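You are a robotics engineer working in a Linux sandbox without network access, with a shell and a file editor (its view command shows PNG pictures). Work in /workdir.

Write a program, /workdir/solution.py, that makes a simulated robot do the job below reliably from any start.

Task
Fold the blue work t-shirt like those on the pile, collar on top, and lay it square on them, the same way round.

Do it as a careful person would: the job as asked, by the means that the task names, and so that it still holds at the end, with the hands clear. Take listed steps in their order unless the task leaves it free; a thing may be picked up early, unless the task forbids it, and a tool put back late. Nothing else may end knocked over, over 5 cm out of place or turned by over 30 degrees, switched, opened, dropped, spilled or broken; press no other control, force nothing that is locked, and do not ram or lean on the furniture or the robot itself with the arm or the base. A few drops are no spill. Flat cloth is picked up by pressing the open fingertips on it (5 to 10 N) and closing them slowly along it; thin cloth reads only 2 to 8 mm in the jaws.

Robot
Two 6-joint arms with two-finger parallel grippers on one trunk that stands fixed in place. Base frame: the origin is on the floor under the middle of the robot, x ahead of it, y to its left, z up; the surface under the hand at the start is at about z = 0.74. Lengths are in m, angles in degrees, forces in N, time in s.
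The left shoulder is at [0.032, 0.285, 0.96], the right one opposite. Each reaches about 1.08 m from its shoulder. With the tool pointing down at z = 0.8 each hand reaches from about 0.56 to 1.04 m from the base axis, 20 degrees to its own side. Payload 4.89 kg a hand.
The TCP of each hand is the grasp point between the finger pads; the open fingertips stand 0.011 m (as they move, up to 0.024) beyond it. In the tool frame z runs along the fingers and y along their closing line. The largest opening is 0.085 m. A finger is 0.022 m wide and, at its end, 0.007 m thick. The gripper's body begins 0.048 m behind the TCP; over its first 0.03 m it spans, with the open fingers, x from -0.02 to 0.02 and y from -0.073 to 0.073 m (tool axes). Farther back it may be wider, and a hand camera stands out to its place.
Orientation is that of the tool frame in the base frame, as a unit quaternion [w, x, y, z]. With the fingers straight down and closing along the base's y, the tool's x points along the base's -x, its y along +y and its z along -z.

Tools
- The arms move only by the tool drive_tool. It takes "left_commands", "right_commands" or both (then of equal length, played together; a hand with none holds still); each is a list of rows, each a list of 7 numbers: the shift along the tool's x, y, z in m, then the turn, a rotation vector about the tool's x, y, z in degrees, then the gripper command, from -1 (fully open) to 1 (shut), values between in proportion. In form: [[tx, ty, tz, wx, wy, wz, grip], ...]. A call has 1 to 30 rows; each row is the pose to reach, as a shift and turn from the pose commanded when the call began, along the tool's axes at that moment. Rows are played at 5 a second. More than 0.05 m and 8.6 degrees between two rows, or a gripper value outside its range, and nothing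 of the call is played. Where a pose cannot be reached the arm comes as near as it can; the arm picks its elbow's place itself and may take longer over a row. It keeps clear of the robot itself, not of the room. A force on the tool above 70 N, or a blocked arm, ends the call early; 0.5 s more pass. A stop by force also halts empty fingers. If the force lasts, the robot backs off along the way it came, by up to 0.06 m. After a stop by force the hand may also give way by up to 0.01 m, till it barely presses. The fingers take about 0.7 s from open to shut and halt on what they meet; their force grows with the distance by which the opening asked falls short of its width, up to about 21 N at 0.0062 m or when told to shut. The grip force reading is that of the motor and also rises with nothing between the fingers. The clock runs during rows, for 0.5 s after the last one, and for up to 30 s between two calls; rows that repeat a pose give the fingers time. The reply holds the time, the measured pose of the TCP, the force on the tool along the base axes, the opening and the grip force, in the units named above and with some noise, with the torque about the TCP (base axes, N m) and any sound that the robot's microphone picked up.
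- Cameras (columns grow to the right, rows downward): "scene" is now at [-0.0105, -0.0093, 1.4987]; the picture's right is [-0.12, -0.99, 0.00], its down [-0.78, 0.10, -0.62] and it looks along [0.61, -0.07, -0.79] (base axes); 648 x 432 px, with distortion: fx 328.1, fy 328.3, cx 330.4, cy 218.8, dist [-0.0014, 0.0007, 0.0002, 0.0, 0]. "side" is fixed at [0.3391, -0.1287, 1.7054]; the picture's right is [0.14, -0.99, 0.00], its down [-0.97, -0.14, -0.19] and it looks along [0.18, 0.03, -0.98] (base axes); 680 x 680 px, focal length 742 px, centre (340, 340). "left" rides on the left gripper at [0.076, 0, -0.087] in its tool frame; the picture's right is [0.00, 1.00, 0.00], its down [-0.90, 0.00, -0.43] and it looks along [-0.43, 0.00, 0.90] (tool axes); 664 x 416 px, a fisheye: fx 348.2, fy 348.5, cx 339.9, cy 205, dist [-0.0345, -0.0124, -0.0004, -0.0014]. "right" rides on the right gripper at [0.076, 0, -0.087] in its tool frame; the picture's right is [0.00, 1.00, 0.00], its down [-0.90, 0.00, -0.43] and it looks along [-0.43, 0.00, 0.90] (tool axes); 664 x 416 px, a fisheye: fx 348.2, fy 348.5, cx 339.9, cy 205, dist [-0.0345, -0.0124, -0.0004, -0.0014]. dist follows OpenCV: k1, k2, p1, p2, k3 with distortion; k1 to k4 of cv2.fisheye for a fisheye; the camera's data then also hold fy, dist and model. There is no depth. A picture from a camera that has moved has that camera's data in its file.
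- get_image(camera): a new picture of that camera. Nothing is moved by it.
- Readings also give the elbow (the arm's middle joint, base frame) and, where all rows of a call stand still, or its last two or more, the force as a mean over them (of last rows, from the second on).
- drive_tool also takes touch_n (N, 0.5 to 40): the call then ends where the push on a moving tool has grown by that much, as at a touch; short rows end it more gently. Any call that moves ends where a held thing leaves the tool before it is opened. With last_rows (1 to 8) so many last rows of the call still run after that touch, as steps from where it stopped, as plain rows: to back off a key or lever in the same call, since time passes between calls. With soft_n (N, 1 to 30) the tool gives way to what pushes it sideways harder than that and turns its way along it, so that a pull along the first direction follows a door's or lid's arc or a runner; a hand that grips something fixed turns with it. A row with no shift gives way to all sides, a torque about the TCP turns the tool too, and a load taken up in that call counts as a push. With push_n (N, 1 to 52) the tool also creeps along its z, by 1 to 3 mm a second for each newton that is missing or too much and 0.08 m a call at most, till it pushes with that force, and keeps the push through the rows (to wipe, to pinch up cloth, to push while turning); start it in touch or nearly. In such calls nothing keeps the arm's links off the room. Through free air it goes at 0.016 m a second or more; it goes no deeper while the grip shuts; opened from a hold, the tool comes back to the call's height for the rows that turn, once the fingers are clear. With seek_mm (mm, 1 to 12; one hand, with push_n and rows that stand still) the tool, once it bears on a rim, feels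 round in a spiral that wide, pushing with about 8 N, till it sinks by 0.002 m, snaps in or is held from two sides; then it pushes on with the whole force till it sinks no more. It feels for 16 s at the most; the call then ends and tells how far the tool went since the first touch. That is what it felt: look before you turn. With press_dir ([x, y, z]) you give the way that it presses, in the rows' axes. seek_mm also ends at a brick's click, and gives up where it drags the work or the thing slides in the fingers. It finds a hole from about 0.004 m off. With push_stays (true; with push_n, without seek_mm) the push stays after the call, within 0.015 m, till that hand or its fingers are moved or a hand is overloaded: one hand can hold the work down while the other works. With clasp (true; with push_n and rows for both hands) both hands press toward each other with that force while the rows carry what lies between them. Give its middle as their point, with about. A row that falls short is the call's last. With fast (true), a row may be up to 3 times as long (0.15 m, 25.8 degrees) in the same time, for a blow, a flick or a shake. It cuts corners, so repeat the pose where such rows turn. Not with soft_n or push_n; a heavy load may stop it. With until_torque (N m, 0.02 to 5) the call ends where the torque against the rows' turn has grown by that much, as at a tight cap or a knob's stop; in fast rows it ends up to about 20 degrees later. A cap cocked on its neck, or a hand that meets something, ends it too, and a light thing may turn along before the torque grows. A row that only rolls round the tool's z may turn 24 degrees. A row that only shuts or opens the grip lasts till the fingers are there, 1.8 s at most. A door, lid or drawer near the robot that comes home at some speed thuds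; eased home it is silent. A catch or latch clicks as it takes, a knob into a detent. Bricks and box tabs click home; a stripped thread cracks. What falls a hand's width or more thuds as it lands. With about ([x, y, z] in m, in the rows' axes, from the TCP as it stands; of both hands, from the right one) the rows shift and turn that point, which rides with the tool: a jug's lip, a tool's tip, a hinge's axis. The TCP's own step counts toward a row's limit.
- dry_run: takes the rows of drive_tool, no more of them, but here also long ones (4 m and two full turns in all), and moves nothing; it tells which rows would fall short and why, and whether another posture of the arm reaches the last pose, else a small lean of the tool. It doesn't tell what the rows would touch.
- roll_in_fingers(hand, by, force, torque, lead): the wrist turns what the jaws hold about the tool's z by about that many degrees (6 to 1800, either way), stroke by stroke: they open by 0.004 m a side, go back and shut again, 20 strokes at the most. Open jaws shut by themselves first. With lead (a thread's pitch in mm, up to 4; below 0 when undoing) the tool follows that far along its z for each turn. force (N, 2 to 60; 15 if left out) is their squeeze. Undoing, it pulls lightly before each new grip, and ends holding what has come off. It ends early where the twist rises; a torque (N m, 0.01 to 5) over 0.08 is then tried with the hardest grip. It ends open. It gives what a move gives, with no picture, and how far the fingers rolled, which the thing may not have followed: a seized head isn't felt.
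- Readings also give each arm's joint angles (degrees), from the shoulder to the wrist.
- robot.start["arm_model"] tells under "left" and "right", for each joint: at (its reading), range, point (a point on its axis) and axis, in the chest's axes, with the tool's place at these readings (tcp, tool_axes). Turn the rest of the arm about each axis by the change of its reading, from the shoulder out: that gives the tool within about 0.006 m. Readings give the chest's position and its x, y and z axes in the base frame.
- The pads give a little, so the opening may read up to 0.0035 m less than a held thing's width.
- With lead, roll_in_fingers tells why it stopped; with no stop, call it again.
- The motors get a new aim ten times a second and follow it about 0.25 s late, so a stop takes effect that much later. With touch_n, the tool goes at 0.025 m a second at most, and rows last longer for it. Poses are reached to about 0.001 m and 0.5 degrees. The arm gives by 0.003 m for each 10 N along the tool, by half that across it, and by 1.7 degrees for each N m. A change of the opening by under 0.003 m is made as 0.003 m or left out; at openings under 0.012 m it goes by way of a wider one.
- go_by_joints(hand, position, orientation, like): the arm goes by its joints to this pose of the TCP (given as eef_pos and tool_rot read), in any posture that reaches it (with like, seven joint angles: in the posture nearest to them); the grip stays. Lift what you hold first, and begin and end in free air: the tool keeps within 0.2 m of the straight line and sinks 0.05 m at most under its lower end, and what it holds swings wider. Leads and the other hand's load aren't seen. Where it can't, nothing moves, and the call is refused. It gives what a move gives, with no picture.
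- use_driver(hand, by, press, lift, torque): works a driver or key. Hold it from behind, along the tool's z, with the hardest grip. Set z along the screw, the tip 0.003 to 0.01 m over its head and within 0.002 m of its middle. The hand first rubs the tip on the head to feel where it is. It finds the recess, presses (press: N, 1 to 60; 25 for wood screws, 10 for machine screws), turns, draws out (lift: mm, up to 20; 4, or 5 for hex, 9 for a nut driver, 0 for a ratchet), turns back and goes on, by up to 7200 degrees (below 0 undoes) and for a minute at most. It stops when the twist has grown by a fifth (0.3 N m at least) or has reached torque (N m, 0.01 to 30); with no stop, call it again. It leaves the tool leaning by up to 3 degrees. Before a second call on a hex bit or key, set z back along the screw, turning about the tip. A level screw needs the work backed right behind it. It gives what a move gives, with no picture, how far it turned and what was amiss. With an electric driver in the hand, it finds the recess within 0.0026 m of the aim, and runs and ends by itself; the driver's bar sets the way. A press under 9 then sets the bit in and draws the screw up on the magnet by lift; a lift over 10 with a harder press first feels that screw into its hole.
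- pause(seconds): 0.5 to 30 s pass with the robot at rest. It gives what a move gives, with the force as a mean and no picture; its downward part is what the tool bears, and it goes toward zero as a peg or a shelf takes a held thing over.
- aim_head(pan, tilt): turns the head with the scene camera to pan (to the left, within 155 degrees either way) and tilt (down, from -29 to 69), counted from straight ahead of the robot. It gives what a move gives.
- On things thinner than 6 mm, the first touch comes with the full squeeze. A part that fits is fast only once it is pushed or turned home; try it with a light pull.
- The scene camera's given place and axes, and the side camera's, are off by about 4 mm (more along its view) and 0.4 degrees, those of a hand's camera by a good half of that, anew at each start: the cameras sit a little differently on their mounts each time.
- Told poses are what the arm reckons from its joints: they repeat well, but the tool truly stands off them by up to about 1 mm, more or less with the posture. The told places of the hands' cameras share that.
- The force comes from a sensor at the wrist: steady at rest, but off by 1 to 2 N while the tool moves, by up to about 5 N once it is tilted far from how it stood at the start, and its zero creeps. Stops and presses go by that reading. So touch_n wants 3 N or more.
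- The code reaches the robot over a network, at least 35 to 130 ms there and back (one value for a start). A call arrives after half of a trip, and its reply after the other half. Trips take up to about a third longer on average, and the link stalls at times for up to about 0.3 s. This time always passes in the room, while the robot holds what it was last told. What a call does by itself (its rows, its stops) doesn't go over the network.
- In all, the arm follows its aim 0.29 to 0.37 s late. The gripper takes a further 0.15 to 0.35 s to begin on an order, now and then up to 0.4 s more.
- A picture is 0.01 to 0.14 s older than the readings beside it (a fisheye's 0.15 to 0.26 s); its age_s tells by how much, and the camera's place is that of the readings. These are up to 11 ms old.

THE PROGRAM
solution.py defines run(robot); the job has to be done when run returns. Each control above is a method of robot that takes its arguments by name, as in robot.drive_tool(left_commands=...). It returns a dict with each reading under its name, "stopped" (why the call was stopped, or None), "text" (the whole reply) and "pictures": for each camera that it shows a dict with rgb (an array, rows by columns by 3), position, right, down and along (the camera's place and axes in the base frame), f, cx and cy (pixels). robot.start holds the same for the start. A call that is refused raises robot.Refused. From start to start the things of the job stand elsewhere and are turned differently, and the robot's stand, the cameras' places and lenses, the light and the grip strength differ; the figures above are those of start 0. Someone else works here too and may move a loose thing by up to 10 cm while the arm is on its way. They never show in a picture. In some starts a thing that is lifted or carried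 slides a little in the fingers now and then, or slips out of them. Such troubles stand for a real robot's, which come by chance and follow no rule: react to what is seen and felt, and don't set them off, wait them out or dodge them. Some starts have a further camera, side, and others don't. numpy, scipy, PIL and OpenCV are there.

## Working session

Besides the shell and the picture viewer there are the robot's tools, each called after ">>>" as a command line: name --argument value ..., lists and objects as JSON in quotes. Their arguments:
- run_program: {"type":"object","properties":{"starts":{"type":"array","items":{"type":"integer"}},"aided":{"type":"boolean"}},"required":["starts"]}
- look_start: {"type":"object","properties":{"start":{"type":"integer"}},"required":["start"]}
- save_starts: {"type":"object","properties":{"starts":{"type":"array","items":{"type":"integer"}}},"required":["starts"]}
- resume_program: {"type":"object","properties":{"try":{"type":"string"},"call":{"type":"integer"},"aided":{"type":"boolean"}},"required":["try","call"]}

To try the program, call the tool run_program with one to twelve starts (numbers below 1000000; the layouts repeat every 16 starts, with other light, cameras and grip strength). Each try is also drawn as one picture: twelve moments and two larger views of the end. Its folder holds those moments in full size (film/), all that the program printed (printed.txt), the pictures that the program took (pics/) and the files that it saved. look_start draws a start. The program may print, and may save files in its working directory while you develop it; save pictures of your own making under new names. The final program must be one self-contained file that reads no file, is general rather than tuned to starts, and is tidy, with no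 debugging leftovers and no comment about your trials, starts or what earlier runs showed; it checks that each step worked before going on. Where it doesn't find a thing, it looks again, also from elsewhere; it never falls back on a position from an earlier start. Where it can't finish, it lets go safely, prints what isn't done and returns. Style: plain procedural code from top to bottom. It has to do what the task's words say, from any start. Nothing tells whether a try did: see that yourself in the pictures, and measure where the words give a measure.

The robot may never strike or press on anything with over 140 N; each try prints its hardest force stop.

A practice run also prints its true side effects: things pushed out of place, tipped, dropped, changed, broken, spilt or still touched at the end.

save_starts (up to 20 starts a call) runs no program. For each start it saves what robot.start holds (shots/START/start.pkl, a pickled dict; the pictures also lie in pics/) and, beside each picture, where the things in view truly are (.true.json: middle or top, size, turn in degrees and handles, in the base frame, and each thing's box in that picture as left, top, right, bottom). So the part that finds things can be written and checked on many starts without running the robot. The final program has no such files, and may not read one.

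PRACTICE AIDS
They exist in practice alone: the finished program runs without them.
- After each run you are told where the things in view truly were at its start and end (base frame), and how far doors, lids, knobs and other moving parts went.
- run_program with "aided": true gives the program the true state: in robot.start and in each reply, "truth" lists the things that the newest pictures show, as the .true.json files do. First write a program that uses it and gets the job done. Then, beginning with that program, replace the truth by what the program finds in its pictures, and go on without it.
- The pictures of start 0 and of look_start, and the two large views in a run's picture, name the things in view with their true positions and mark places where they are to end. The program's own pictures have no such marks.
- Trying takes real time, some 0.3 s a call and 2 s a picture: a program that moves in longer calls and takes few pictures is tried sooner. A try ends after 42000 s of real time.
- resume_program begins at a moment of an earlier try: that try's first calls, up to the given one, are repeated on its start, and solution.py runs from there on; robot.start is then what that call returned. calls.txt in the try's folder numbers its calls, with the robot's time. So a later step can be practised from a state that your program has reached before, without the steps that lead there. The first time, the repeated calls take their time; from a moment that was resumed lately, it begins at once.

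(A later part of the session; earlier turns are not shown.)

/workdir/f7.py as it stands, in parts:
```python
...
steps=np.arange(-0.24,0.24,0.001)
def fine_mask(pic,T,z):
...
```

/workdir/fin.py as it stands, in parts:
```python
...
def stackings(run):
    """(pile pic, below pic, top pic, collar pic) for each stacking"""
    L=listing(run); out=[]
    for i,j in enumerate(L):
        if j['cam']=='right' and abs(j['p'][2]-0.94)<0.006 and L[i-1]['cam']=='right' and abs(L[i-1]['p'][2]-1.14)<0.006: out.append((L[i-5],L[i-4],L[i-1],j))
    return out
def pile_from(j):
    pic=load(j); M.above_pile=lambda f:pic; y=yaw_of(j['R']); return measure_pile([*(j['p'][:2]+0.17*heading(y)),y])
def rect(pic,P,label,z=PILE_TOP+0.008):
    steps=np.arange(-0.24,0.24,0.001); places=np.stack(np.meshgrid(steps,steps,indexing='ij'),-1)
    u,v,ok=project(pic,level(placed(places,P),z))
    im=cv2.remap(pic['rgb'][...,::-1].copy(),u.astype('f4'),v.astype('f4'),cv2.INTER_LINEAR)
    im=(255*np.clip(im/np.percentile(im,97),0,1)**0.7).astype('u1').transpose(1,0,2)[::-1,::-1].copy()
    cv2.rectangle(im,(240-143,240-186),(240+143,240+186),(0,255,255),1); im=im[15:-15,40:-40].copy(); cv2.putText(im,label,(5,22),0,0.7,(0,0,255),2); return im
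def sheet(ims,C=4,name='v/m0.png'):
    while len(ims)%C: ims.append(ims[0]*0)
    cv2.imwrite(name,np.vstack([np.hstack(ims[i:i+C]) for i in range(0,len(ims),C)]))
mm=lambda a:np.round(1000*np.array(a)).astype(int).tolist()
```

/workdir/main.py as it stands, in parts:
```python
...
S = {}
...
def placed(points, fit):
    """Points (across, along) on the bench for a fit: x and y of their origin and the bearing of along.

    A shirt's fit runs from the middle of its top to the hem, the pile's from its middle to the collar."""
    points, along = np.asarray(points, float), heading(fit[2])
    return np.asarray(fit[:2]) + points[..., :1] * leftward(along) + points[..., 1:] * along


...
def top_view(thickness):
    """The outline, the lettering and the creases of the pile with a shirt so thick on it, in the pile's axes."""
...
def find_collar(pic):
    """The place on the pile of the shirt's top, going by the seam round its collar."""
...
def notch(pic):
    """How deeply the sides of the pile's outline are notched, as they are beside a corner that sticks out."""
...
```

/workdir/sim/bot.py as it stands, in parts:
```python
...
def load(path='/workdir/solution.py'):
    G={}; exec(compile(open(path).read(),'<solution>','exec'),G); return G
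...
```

>>> run_program --starts '[113,114,116,117,119,120,121,123,126,127]'

```text
start 113: the program ran to its end; ended at 673 s after 383 calls; force stops 0; side effects: none; picture: runs/037_start113/film.png
truly, at the start (base frame, m): blue work t-shirt middle [0.53, 0.131, 0.781], its own corners (two of the hem, then the upper outer ends) [[0.387, 0.139, 0.742], [0.525, 0.149, 0.741], [0.466, 0.035, 0.743], [0.443, 0.19, 0.741]], the middle of its top edge [0.667, 0.158, 0.749], 13% lying open; folded blue work t-shirt middle [0.465, -0.241, 0.769], turned -71.0 degrees; folded blue work t-shirt middle [0.476, -0.235, 0.749], turned -74.0 degrees
truly, at the end (base frame, m): blue work t-shirt middle [0.449, -0.248, 0.792], its own corners (two of the hem, then the upper outer ends) [[0.554, -0.156, 0.785], [0.617, -0.303, 0.79], [0.496, -0.185, 0.798], [0.532, -0.274, 0.793]], the middle of its top edge [0.621, -0.208, 0.781], 29% lying open; folded blue work t-shirt middle [0.465, -0.241, 0.769], turned -71.0 degrees; folded blue work t-shirt middle [0.476, -0.235, 0.749], turned -74.0 degrees
Trouble: the collar is out of place
The shirt lies folded on the pile.

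start 114: the program ran to its end; ended at 724 s after 404 calls; force stops 0; side effects: none; picture: runs/037_start114/film.png
truly, at the start (base frame, m): blue work t-shirt middle [0.553, 0.116, 0.781], its own corners (two of the hem, then the upper outer ends) [[0.413, 0.092, 0.742], [0.545, 0.132, 0.741], [0.512, 0.008, 0.743], [0.456, 0.154, 0.741]], the middle of its top edge [0.682, 0.172, 0.749], 13% lying open
truly, at the end (base frame, m): blue work t-shirt middle [0.524, -0.461, 0.792], its own corners (two of the hem, then the upper outer ends) [[0.679, -0.386, 0.784], [0.663, -0.54, 0.785], [0.602, -0.397, 0.788], [0.602, -0.515, 0.801]], the middle of its top edge [0.704, -0.449, 0.781], 28% lying open; folded blue work t-shirt middle [0.532, -0.461, 0.769], turned -87.0 degrees; folded blue work t-shirt middle [0.548, -0.454, 0.749], turned -90.0 degrees
Trouble: some cloth sticks out
The shirt lies folded on the pile.

start 116: the program ran to its end; ended at 555 s after 315 calls; force stops 0; side effects: none; picture: runs/037_start116/film.png
truly, at the start (base frame, m): blue work t-shirt middle [0.699, 0.151, 0.781], its own corners (two of the hem, then the upper outer ends) [[0.567, 0.204, 0.742], [0.701, 0.17, 0.741], [0.608, 0.08, 0.743], [0.635, 0.235, 0.741]], the middle of its top edge [0.839, 0.133, 0.749], 13% lying open
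truly, at the end (base frame, m): blue work t-shirt middle [0.817, -0.413, 0.791], its own corners (two of the hem, then the upper outer ends) [[0.93, -0.317, 0.781], [0.991, -0.448, 0.783], [0.896, -0.355, 0.802], [0.902, -0.453, 0.803]], the middle of its top edge [0.989, -0.365, 0.781], 29% lying open
Trouble: the collar is out of place
The shirt lies folded on the pile.

start 117: the program ran to its end; ended at 448 s after 267 calls; force stops 0; side effects: none; picture: runs/037_start117/film.png
truly, at the start (base frame, m): blue work t-shirt middle [0.486, 0.077, 0.781], its own corners (two of the hem, then the upper outer ends) [[0.345, 0.098, 0.742], [0.483, 0.095, 0.741], [0.414, -0.013, 0.743], [0.405, 0.144, 0.741]], the middle of its top edge [0.626, 0.091, 0.749], 13% lying open; folded blue work t-shirt middle [0.538, -0.479, 0.769], turned -95.0 degrees; folded blue work t-shirt middle [0.554, -0.482, 0.749], turned -98.0 degrees
truly, at the end (base frame, m): blue work t-shirt middle [0.518, -0.467, 0.794], its own corners (two of the hem, then the upper outer ends) [[0.659, -0.415, 0.783], [0.615, -0.586, 0.784], [0.585, -0.443, 0.794], [0.583, -0.525, 0.814]], the middle of its top edge [0.691, -0.512, 0.781], 27% lying open; folded blue work t-shirt middle [0.536, -0.472, 0.769], turned -95.0 degrees; folded blue work t-shirt middle [0.552, -0.48, 0.749], turned -97.0 degrees
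The shirt lies folded on the pile.

start 119: the program ran to its end; ended at 619 s after 353 calls; force stops 0; side effects: none; picture: runs/037_start119/film.png
truly, at the start (base frame, m): blue work t-shirt middle [0.563, -0.425, 0.781], its own corners (two of the hem, then the upper outer ends) [[0.421, -0.411, 0.742], [0.559, -0.407, 0.741], [0.495, -0.518, 0.743], [0.478, -0.362, 0.741]], the middle of its top edge [0.701, -0.404, 0.749], 13% lying open
truly, at the end (base frame, m): blue work t-shirt middle [0.53, -0.857, 0.792], its own corners (two of the hem, then the upper outer ends) [[0.696, -0.808, 0.781], [0.628, -0.994, 0.784], [0.613, -0.839, 0.794], [0.591, -0.923, 0.794]], the middle of its top edge [0.706, -0.906, 0.781], 29% lying open
The shirt lies folded on the pile.

start 120: the program ran to its end; ended at 586 s after 331 calls; force stops 0; side effects: none; picture: runs/037_start120/film.png
truly, at the start (base frame, m): blue work t-shirt middle [0.531, 0.072, 0.781], its own corners (two of the hem, then the upper outer ends) [[0.391, 0.048, 0.742], [0.523, 0.089, 0.741], [0.491, -0.036, 0.743], [0.433, 0.11, 0.741]], the middle of its top edge [0.66, 0.129, 0.749], 13% lying open; folded blue work t-shirt middle [0.42, -0.468, 0.769], turned -83.0 degrees; folded blue work t-shirt middle [0.434, -0.455, 0.749], turned -86.0 degrees
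truly, at the end (base frame, m): blue work t-shirt middle [0.418, -0.475, 0.792], its own corners (two of the hem, then the upper outer ends) [[0.527, -0.411, 0.79], [0.554, -0.542, 0.783], [0.497, -0.439, 0.791], [0.525, -0.48, 0.795]], the middle of its top edge [0.617, -0.462, 0.776], 30% lying open; folded blue work t-shirt middle [0.425, -0.468, 0.769], turned -82.0 degrees; folded blue work t-shirt middle [0.438, -0.462, 0.749], turned -84.0 degrees
The shirt lies folded on the pile.

start 121: the program ran to its end; ended at 474 s after 268 calls; force stops 0; side effects: none; picture: runs/037_start121/film.png
truly, at the start (base frame, m): blue work t-shirt middle [0.567, -0.054, 0.781], its own corners (two of the hem, then the upper outer ends) [[0.425, -0.042, 0.742], [0.563, -0.036, 0.741], [0.501, -0.148, 0.743], [0.482, 0.007, 0.741]], the middle of its top edge [0.706, -0.03, 0.749], 13% lying open
truly, at the end (base frame, m): blue work t-shirt middle [0.599, -0.549, 0.792], its own corners (two of the hem, then the upper outer ends) [[0.748, -0.511, 0.786], [0.697, -0.668, 0.787], [0.689, -0.507, 0.79], [0.686, -0.619, 0.8]], the middle of its top edge [0.778, -0.597, 0.781], 29% lying open; folded blue work t-shirt middle [0.609, -0.557, 0.769], turned -102.0 degrees; folded blue work t-shirt middle [0.625, -0.555, 0.749], turned -104.0 degrees
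The shirt lies folded on the pile.

start 123: the program ran to its end; ended at 252 s after 142 calls; force stops 1, the hardest at 84 N; side effects: none; picture: runs/037_start123/film.png
truly, at the start (base frame, m): blue work t-shirt middle [0.591, 0.018, 0.781], its own corners (two of the hem, then the upper outer ends) [[0.451, -0.006, 0.742], [0.583, 0.035, 0.741], [0.551, -0.09, 0.743], [0.493, 0.056, 0.741]], the middle of its top edge [0.72, 0.076, 0.749], 13% lying open; folded blue work t-shirt middle [0.626, -0.464, 0.769], turned -73.0 degrees; folded blue work t-shirt middle [0.638, -0.456, 0.749], turned -75.0 degrees
truly, at the end (base frame, m): blue work t-shirt middle [0.62, -0.471, 0.792], its own corners (two of the hem, then the upper outer ends) [[0.742, -0.391, 0.792], [0.775, -0.497, 0.793], [0.692, -0.424, 0.799], [0.71, -0.506, 0.799]], the middle of its top edge [0.79, -0.406, 0.781], 28% lying open; folded blue work t-shirt middle [0.63, -0.459, 0.769], turned -71.0 degrees; folded blue work t-shirt middle [0.642, -0.461, 0.749], turned -74.0 degrees
The shirt lies folded on the pile.

start 126: the program ran to its end; ended at 354 s after 199 calls; force stops 0; side effects: none; picture: runs/037_start126/film.png
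truly, at the start (base frame, m): blue work t-shirt middle [0.704, -0.128, 0.781], its own corners (two of the hem, then the upper outer ends) [[0.561, -0.127, 0.742], [0.698, -0.11, 0.741], [0.645, -0.227, 0.743], [0.614, -0.073, 0.741]], the middle of its top edge [0.84, -0.094, 0.749], 13% lying open; folded blue work t-shirt middle [0.727, -0.581, 0.769], turned -73.0 degrees; folded blue work t-shirt middle [0.739, -0.573, 0.749], turned -76.0 degrees
truly, at the end (base frame, m): blue work t-shirt middle [0.729, -0.58, 0.79], its own corners (two of the hem, then the upper outer ends) [[0.845, -0.437, 0.781], [0.889, -0.629, 0.784], [0.812, -0.531, 0.787], [0.836, -0.571, 0.786]], the middle of its top edge [0.905, -0.545, 0.781], 30% lying open
The shirt lies folded on the pile.

start 127: the program ran to its end; ended at 228 s after 131 calls; force stops 0; side effects: none; picture: runs/037_start127/film.png
truly, at the start (base frame, m): blue work t-shirt middle [0.524, 0.122, 0.781], its own corners (two of the hem, then the upper outer ends) [[0.39, 0.17, 0.742], [0.525, 0.141, 0.741], [0.436, 0.048, 0.743], [0.458, 0.203, 0.741]], the middle of its top edge [0.664, 0.109, 0.749], 13% lying open; folded blue work t-shirt middle [0.574, -0.375, 0.769], turned -77.0 degrees; folded blue work t-shirt middle [0.587, -0.362, 0.749], turned -80.0 degrees
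truly, at the end (base frame, m): blue work t-shirt middle [0.571, -0.381, 0.793], its own corners (two of the hem, then the upper outer ends) [[0.692, -0.275, 0.781], [0.704, -0.443, 0.784], [0.63, -0.306, 0.789], [0.67, -0.4, 0.804]], the middle of its top edge [0.75, -0.362, 0.781], 28% lying open; folded blue work t-shirt middle [0.574, -0.375, 0.769], turned -77.0 degrees; folded blue work t-shirt middle [0.587, -0.362, 0.749], turned -80.0 degrees
The shirt lies folded on the pile.
```

```bash
cd /workdir; export OMP_NUM_THREADS=1; cat > f14.py <<'EOF'
# triangulated measures and both views of the stackings of a run
from f7 import *
run=sys.argv[1]; over,close,rej=[],[],[]
for k in sys.argv[2:]:
    st=stackings(f'{run}_start{k}')
    for i,(a,b,c,d) in enumerate(st):
        S['pile']=P=pile_from(a); pb,pc,pd=load(b),load(c),load(d)
        M.above_pile=lambda f:pb; below=M.top_view(0.0); M.above_pile=lambda f:pc; top=M.top_view(0.035)
        try: col=find_collar(pd)-[0.004,0]
        except Trouble: col=[.999]*2
        T=np.array([*placed([0.002,-0.004],P),P[2]])
        f,L,R,_=fine_mask(pb,T,0.765); pe=(np.nanmax(L),np.nanmin(R)); out=[]
        for z in (0.785,0.80,0.815):
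            f1,L1,R1,i1=fine_mask(pc,T,z); f2,L2,R2,i2=fine_mask(pd,T,z); w=(steps>0.06)&(steps<0.16)
            out.append((z,np.nanmax(L1[w])-np.nanmin(R1[w]),np.nanmax(L2[w])-np.nanmin(R2[w]),np.nanmax(L1),np.nanmin(R1)))
            if z<0.79: ends=steps[f1.any(0)][[0,-1]]
        o=np.array(out); z=np.interp(0,o[:,1]-o[:,2],o[:,0]); e=[np.interp(z,o[:,0],o[:,n]) for n in (3,4)]
        last=i==len(st)-1
        print(f'{k}.{i}','kept' if last else 'rej ','size',mm([e[0]-e[1],np.ptp(ends)]),'z %.3f'%z,'beyond sides',mm([e[0]-pe[0],pe[1]-e[1]]),'ends',mm(np.abs(ends)-0.186),'bulge',mm(top['bulge']),'notch',mm(notch(pd)),'let',mm(top['letters'][:2]-below['letters'][:2]),round(top['letters'][2]-below['letters'][2],1),'col',mm(col),'cr %.3f'%top['creases'])
        (over if last else rej).append(rect(pc,T,f'{k}.{i}',0.795))
        if last: close.append(rect(pd,T,f'{k}.{i}',z)[:230])
sheet(over+rej,4); sheet(close,4,'v/m1.png')
EOF
python3 f14.py 037 113 114 116 117 119 120 121 123 126 127; cat f2.py
```

```text
113.0 rej  size [285, 381] z 0.804 beyond sides [-6, 4] ends [7, 2] bulge 8 notch 6 let [0, 6] 7.9 col [-45, 197] cr 0.017
113.1 kept size [289, 368] z 0.804 beyond sides [-2, 4] ends [2, -6] bulge 8 notch 5 let [7, 5] 3.3 col [-9, 190] cr 0.016
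114.0 rej  size [302, 400] z 0.804 beyond sides [3, 12] ends [17, 11] bulge 20 notch 3 let [-1, 1] 1.8 col [-6, 186] cr 0.017
114.1 kept size [281, 382] z 0.812 beyond sides [-1, -6] ends [-2, 12] bulge 10 notch 2 let [2, 2] 1.1 col [0, 187] cr 0.016
116.0 rej  size [301, 386] z 0.810 beyond sides [9, 7] ends [13, 1] bulge 10 notch 5 let [2, -5] 9.3 col [-35, 171] cr 0.016
116.1 kept size [288, 376] z 0.809 beyond sides [-11, 13] ends [0, 4] bulge 12 notch 1 let [-4, 2] 4.4 col [-17, 182] cr 0.015
117.0 kept size [281, 376] z 0.796 beyond sides [5, -10] ends [9, -5] bulge 6 notch 2 let [12, 8] 4.9 col [-7, 189] cr 0.013
119.0 kept size [294, 380] z 0.809 beyond sides [5, 3] ends [9, -1] bulge 10 notch 3 let [10, -3] -0.6 col [4, 181] cr 0.014
120.0 kept size [300, 397] z 0.796 beyond sides [3, 11] ends [-3, 28] bulge 12 notch 1 let [-14, 15] -0.2 col [-17, 202] cr 0.015
121.0 kept size [284, 384] z 0.806 beyond sides [10, -11] ends [1, 11] bulge 10 notch 2 let [9, 12] 0.9 col [-3, 198] cr 0.015
123.0 kept size [283, 373] z 0.800 beyond sides [-7, 3] ends [1, 0] bulge 10 notch 2 let [1, 3] -1.2 col [-2, 191] cr 0.013
126.0 kept size [301, 385] z 0.815 beyond sides [6, 8] ends [9, 4] bulge 16 notch 2 let [1, -3] 3.6 col [-14, 184] cr 0.015
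127.0 kept size [280, 371] z 0.807 beyond sides [-6, 2] ends [-1, 0] bulge 10 notch 1 let [-4, 19] 3.2 col [-13, 207] cr 0.013
import cv2, sys, numpy as np
ims=[]
for k in sys.argv[2:]:
    im=cv2.imread(f'runs/{sys.argv[1]}_start{k}/film.png')[600:]; im=cv2.resize(im,None,fx=0.7,fy=0.7,interpolation=cv2.INTER_AREA); cv2.putText(im,k,(20,25),0,0.9,(0,0,255),2); ims.append(im)
while len(ims)%2: ims.append(ims[0]*0)
cv2.imwrite('v/m0.png',np.vstack([np.hstack(ims[i:i+2]) for i in range(0,len(ims),2)]))
```

View /workdir/v/m0.png

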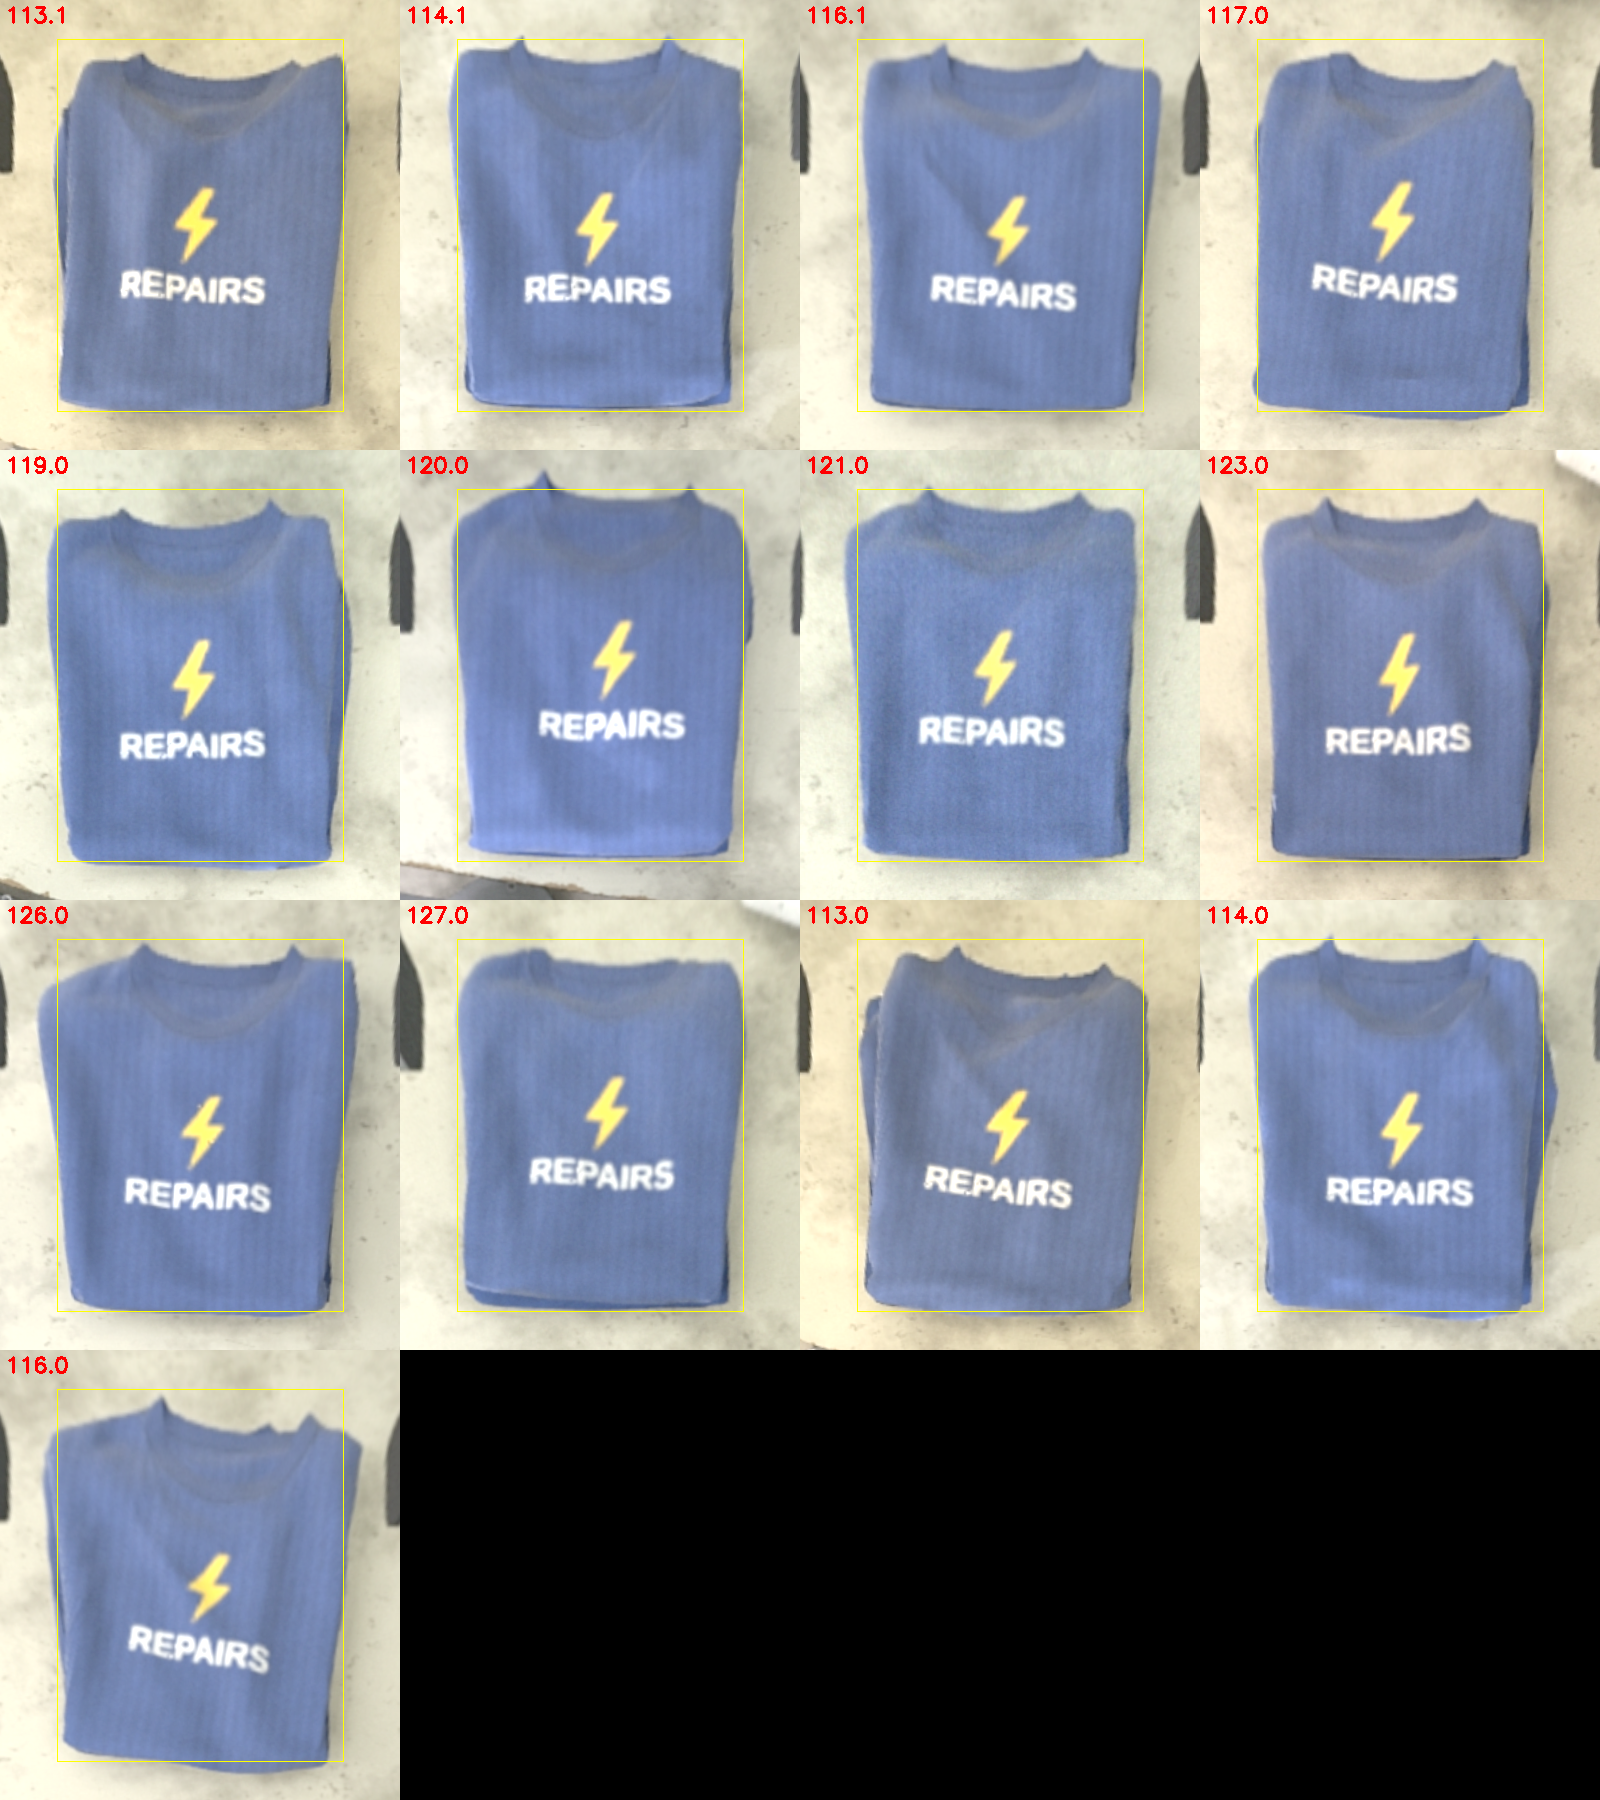

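View /workdir/v/m1.png

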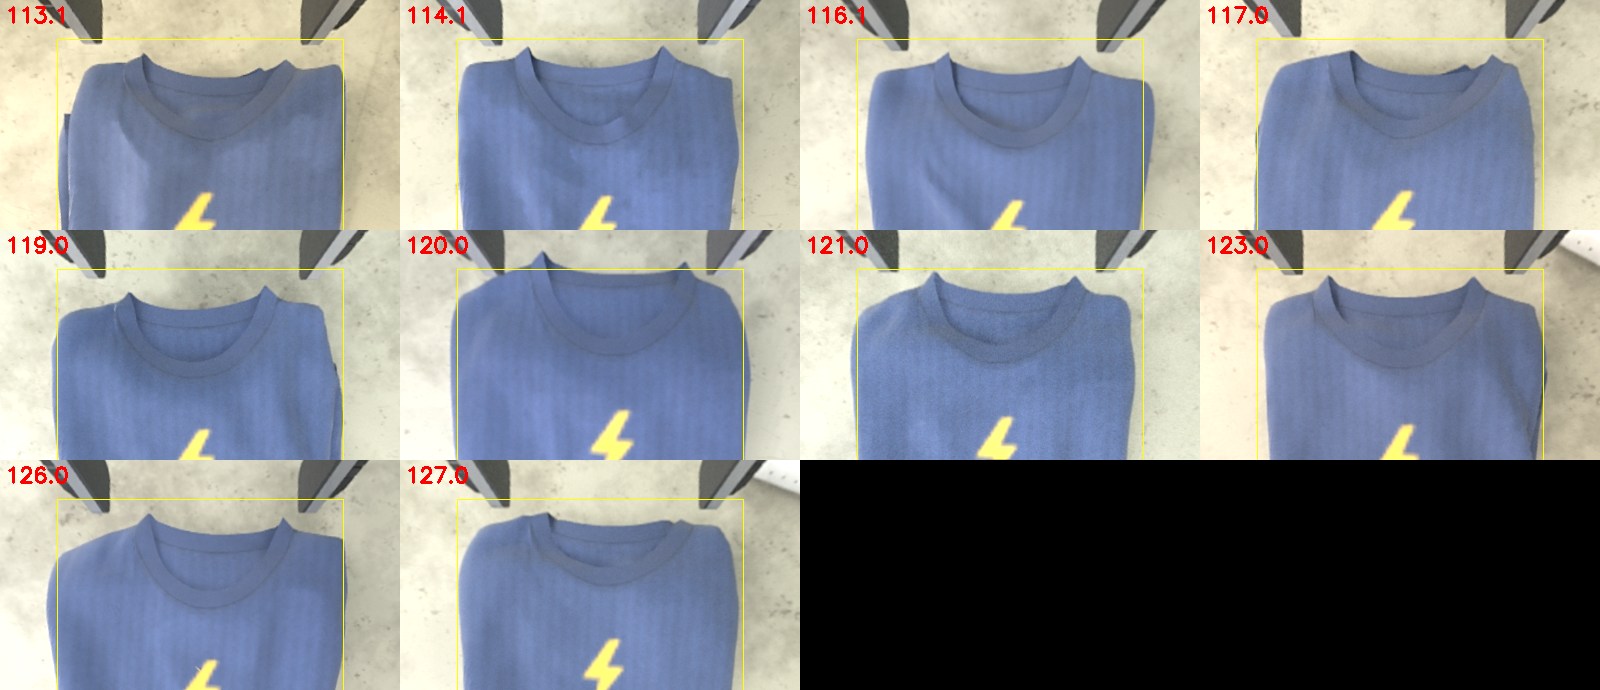

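```bash
cd /workdir && export OMP_NUM_THREADS=1 && cmp solution.py old/final037.py && echo same && wc solution.py && cat f2.py && python3 f2.py 037 113 114 116 117 119 120 121 123 126 127; ls runs/037_start123; grep -n -i -E "force|stop" runs/037_start123/calls.txt | head -60
```

```text
same
 1567 10461 74823 solution.py
import cv2, sys, numpy as np
ims=[]
for k in sys.argv[2:]:
    im=cv2.imread(f'runs/{sys.argv[1]}_start{k}/film.png')[600:]; im=cv2.resize(im,None,fx=0.7,fy=0.7,interpolation=cv2.INTER_AREA); cv2.putText(im,k,(20,25),0,0.9,(0,0,255),2); ims.append(im)
while len(ims)%2: ims.append(ims[0]*0)
cv2.imwrite('v/m0.png',np.vstack([np.hstack(ims[i:i+2]) for i in range(0,len(ims),2)]))
calls.txt
film
film.png
pics
printed.txt
solution.py
```

```bash
cd /workdir && cat runs/037_start123/printed.txt | tail -30; head -c 3000 runs/037_start123/calls.txt; wc runs/037_start123/calls.txt
```

```text
The shirt lies folded on the pile.
1 2.4 s drive_tool
2 3.9 s aim_head
3 4.0 s get_image
4 5.8 s aim_head
5 5.9 s get_image
6 6.0 s get_image
7 8.3 s aim_head
8 8.4 s get_image
9 11.3 s drive_tool
10 11.4 s get_image
11 14.3 s drive_tool
12 14.4 s get_image
13 16.9 s drive_tool
14 18.8 s drive_tool
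15 22.3 s drive_tool
16 23.8 s aim_head
17 23.9 s get_image
18 26.9 s drive_tool
19 28.4 s aim_head
20 28.5 s get_image
21 31.3 s drive_tool
22 31.4 s get_image
23 33.3 s drive_tool
24 34.6 s drive_tool
25 38.1 s drive_tool
26 41.9 s drive_tool
27 43.2 s aim_head
28 43.3 s get_image
29 47.5 s drive_tool
30 48.8 s aim_head
31 48.9 s get_image
32 50.4 s drive_tool
33 52.8 s drive_tool
34 52.9 s get_image
35 54.8 s drive_tool
36 56.9 s drive_tool
37 60.2 s drive_tool
38 63.1 s drive_tool
39 64.4 s aim_head
40 64.5 s get_image
41 68.7 s drive_tool
42 70.0 s aim_head
43 70.1 s get_image
44 72.6 s drive_tool
45 74.8 s drive_tool
46 74.9 s get_image
47 75.0 s get_image
48 76.9 s drive_tool
49 79.2 s drive_tool
50 82.4 s drive_tool
51 84.5 s drive_tool
52 85.7 s aim_head
53 85.8 s get_image
54 90.6 s drive_tool
55 91.9 s aim_head
56 92.0 s get_image
57 93.4 s drive_tool
58 95.2 s drive_tool
59 96.6 s drive_tool
60 99.2 s drive_tool
61 99.3 s get_image
62 101.1 s drive_tool
63 103.1 s drive_tool
64 106.9 s drive_tool
65 108.2 s aim_head
66 108.3 s get_image
67 113.5 s drive_tool
68 115.6 s drive_tool
69 117.8 s drive_tool
70 122.0 s drive_tool
71 122.1 s get_image
72 122.3 s get_image
73 124.5 s drive_tool
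74 124.6 s get_image
75 124.7 s get_image
76 126.5 s drive_tool
77 128.3 s drive_tool
78 131.9 s drive_tool
79 133.3 s drive_tool
80 133.4 s get_image
81 138.2 s drive_tool
82 139.3 s drive_tool
83 141.6 s drive_tool
84 143.8 s drive_tool
85 144.0 s get_image
86 144.1 s get_image
87 146.4 s drive_tool
88 146.5 s get_image
89 146.6 s get_image
90 148.4 s drive_tool
91 150.1 s drive_tool
92 151.1 s drive_tool
93 153.4 s drive_tool
94 154.6 s aim_head
95 154.7 s get_image
96 159.4 s drive_tool
97 159.5 s get_image
98 161.1 s drive_tool
99 164.0 s drive_tool
100 166.4 s drive_tool
101 166.5 s get_image
102 166.6 s get_image
103 169.5 s drive_tool
104 169.6 s get_image
105 169.7 s get_image
106 171.5 s drive_tool
107 174.1 s drive_tool
108 179.2 s drive_tool
109 179.3 s get_image
110 179.4 s get_image
111 181.8 s drive_tool
112 185.0 s drive_tool
113 189.7 s drive_tool
114 189.8 s get_image
115 193.1 s drive_tool
116 196.2 s drive_tool
117 198.0 s drive_tool
118 200.6 s drive_tool
119 200.7 s get_image
120 202.1 s drive_tool
121 202.2 s get_image
122 205.2 s drive_tool
123 205.4 s get_image
124 205.5 s get_image
125 207.3 s drive_tool
126 210.5 s drive_tool
127 218.1 s drive_tool
128 221.7 s drive_tool
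129 227.3 s drive_tool
130 230.4 s drive_tool
131 233.9 s drive_tool
132 236.5 s drive_tool
133 236.7 s get_image
134 239.1 s drive_tool
135 239.2 s get_image
136 240.4 s drive_tool
137 242.8 s drive_tool
138 246.0 s drive_tool
139 247.9 s drive_tool
140 250.4 s drive_tool
141 250.6 s get_image
142 2 142  568 3018 runs/037_start123/calls.txt
```

View /workdir/v/m0.png

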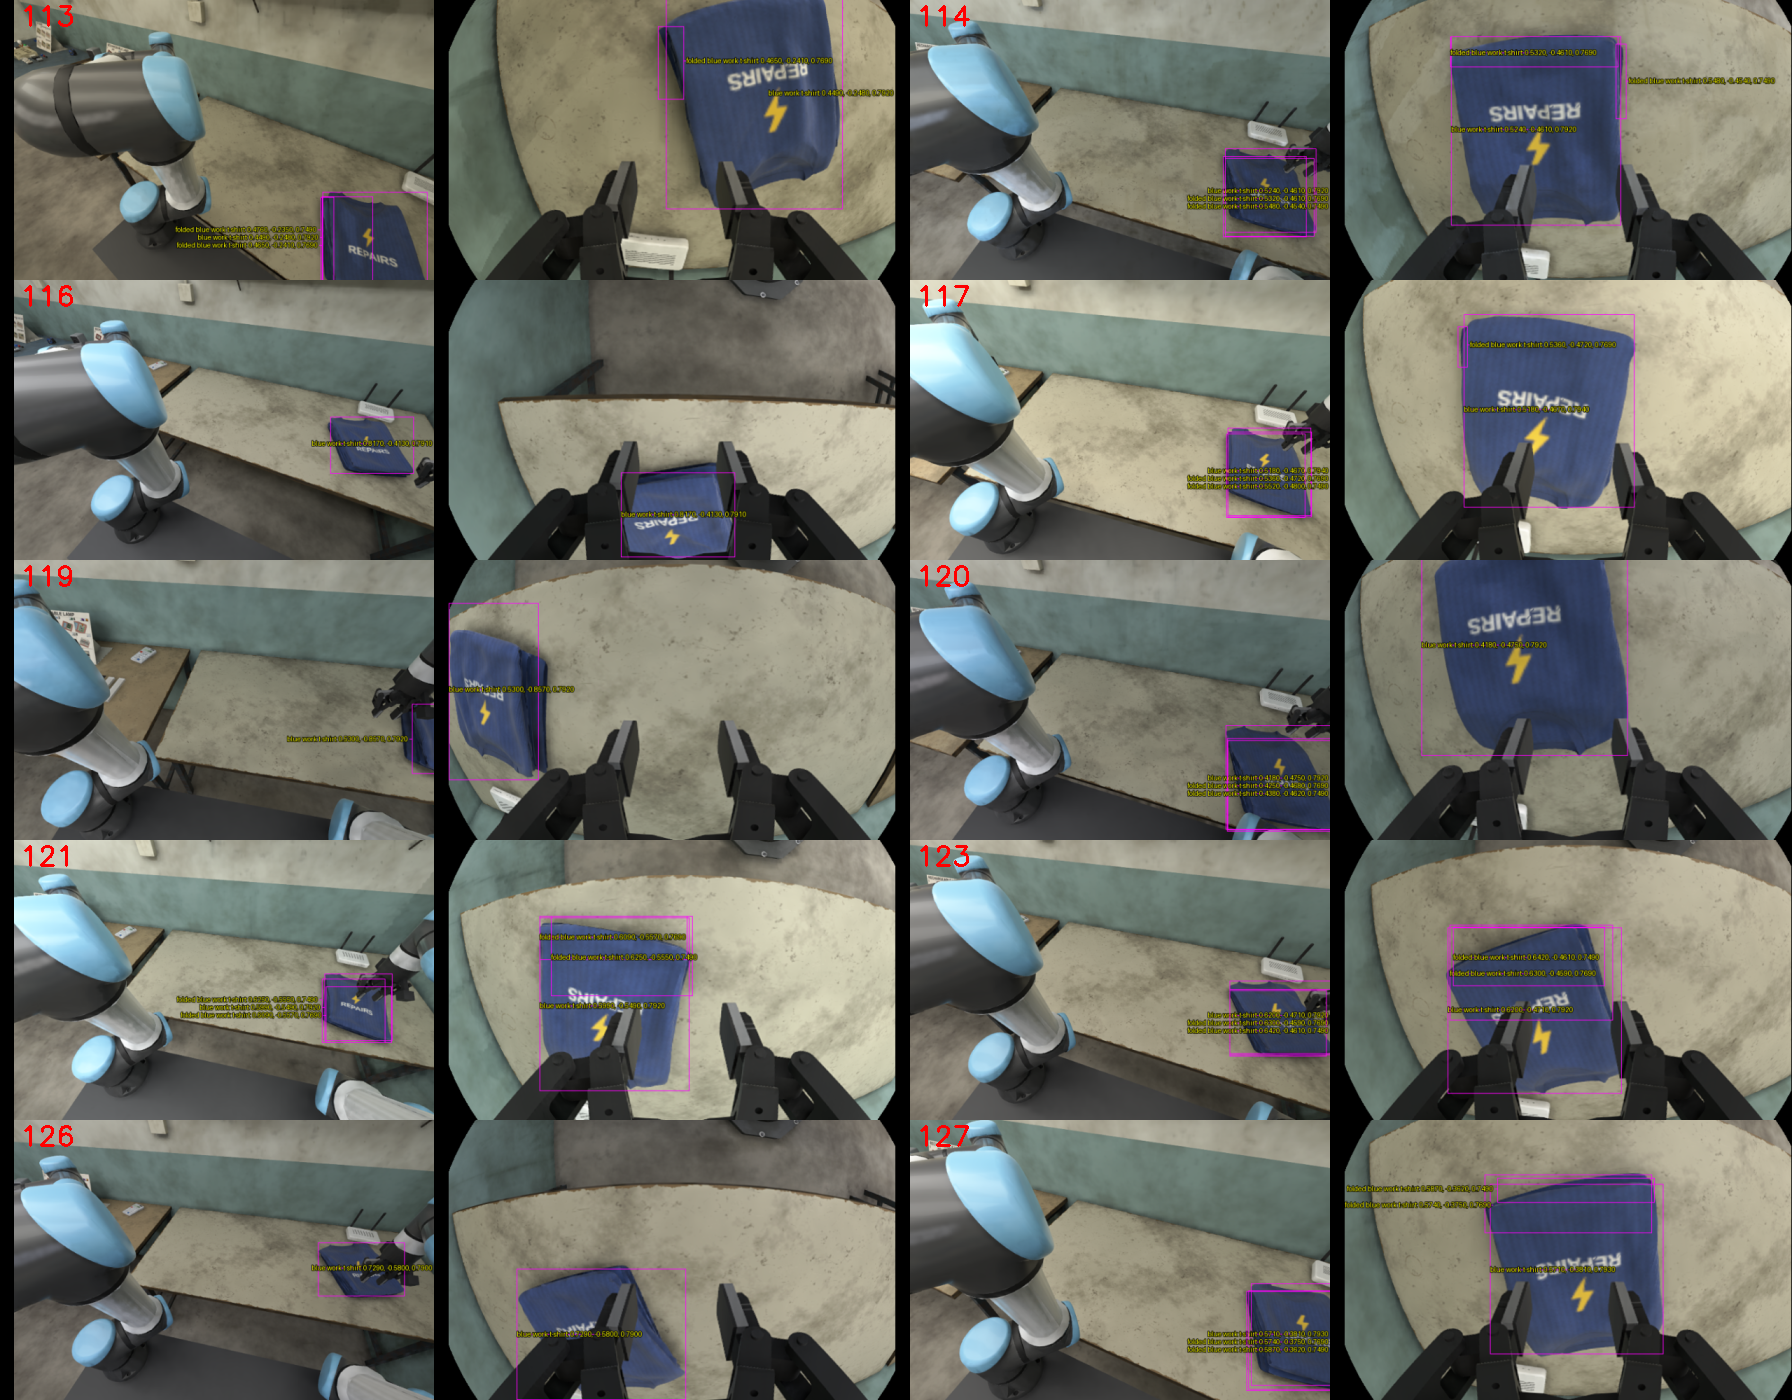

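View /workdir/runs/037_start123/film.png

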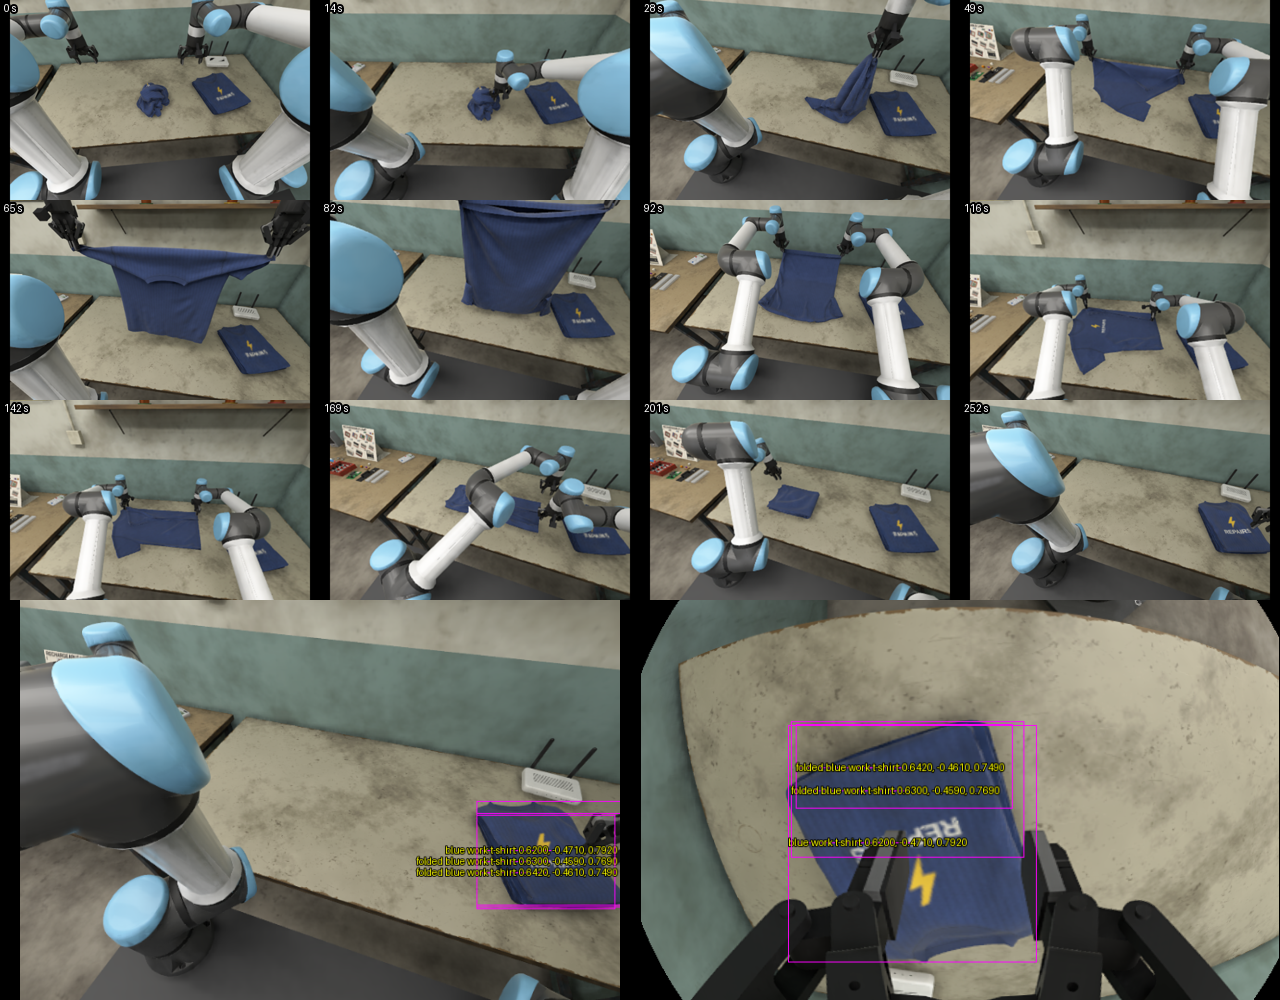

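```bash
cd /workdir && tail -3 runs/037_start123/calls.txt; echo; ls runs/037_start123/pics | tr '\n' ' '; ls runs/037_start123/film; cat runs/037_start123/pics/$(ls runs/037_start123/pics | grep json | head -3 | tail -1)
```

```text
140 250.4 s drive_tool
141 250.6 s get_image
142 251.9 s drive_tool

000_left.json 000_left.png 000_right.json 000_right.png 000_scene.json 000_scene.png 000_side.json 000_side.png 003_scene.json 003_scene.png 005_scene.json 005_scene.png 006_right.json 006_right.png 008_scene.json 008_scene.png 010_right.json 010_right.png 013_right.json 013_right.png 019_scene.json 019_scene.png 022_scene.json 022_scene.png 024_left.json 024_left.png 032_scene.json 032_scene.png 036_scene.json 036_scene.png 039_right.json 039_right.png 047_scene.json 047_scene.png 051_scene.json 051_scene.png 054_left.json 054_left.png 055_right.json 055_right.png 063_scene.json 063_scene.png 067_scene.json 067_scene.png 073_left.json 073_left.png 079_scene.json 079_scene.png 086_left.json 086_left.png 087_right.json 087_right.png 089_left.json 089_left.png 090_right.json 090_right.png 096_scene.json 096_scene.png 102_left.json 102_left.png 103_right.json 103_right.png 105_left.json 105_left.png 106_right.json 106_right.png 113_scene.json 113_scene.png 115_scene.json 115_scene.png 119_left.json 119_left.png 120_right.json 120_right.png 123_left.json 123_left.png 124_right.json 124_right.png 129_left.json 129_left.png 130_right.json 130_right.png 135_right.json 135_right.png 141_right.json 141_right.png 143_right.json 143_right.png 145_left.json 145_left.png 146_right.json 146_right.png 157_right.json 157_right.png 159_right.json 159_right.png 166_right.json 166_right.png 00_0s.png
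01_14s.png
02_28s.png
03_49s.png
04_65s.png
05_82s.png
06_92s.png
07_116s.png
08_142s.png
09_169s.png
10_201s.png
11_252s.png
{"position": [-0.0101, -0.0062, 1.4989], "right": [-0.0816, -0.9967, 0.0], "down": [-0.7824, 0.0641, -0.6195], "along": [0.6175, -0.0506, -0.785], "f": 291.2, "cx": 330.4, "cy": 218.8, "fy": 291.4, "dist": [-0.0014, 0.0007, 0.0002, 0.0, 0], "model": "radial", "age_s": 0.033}
```

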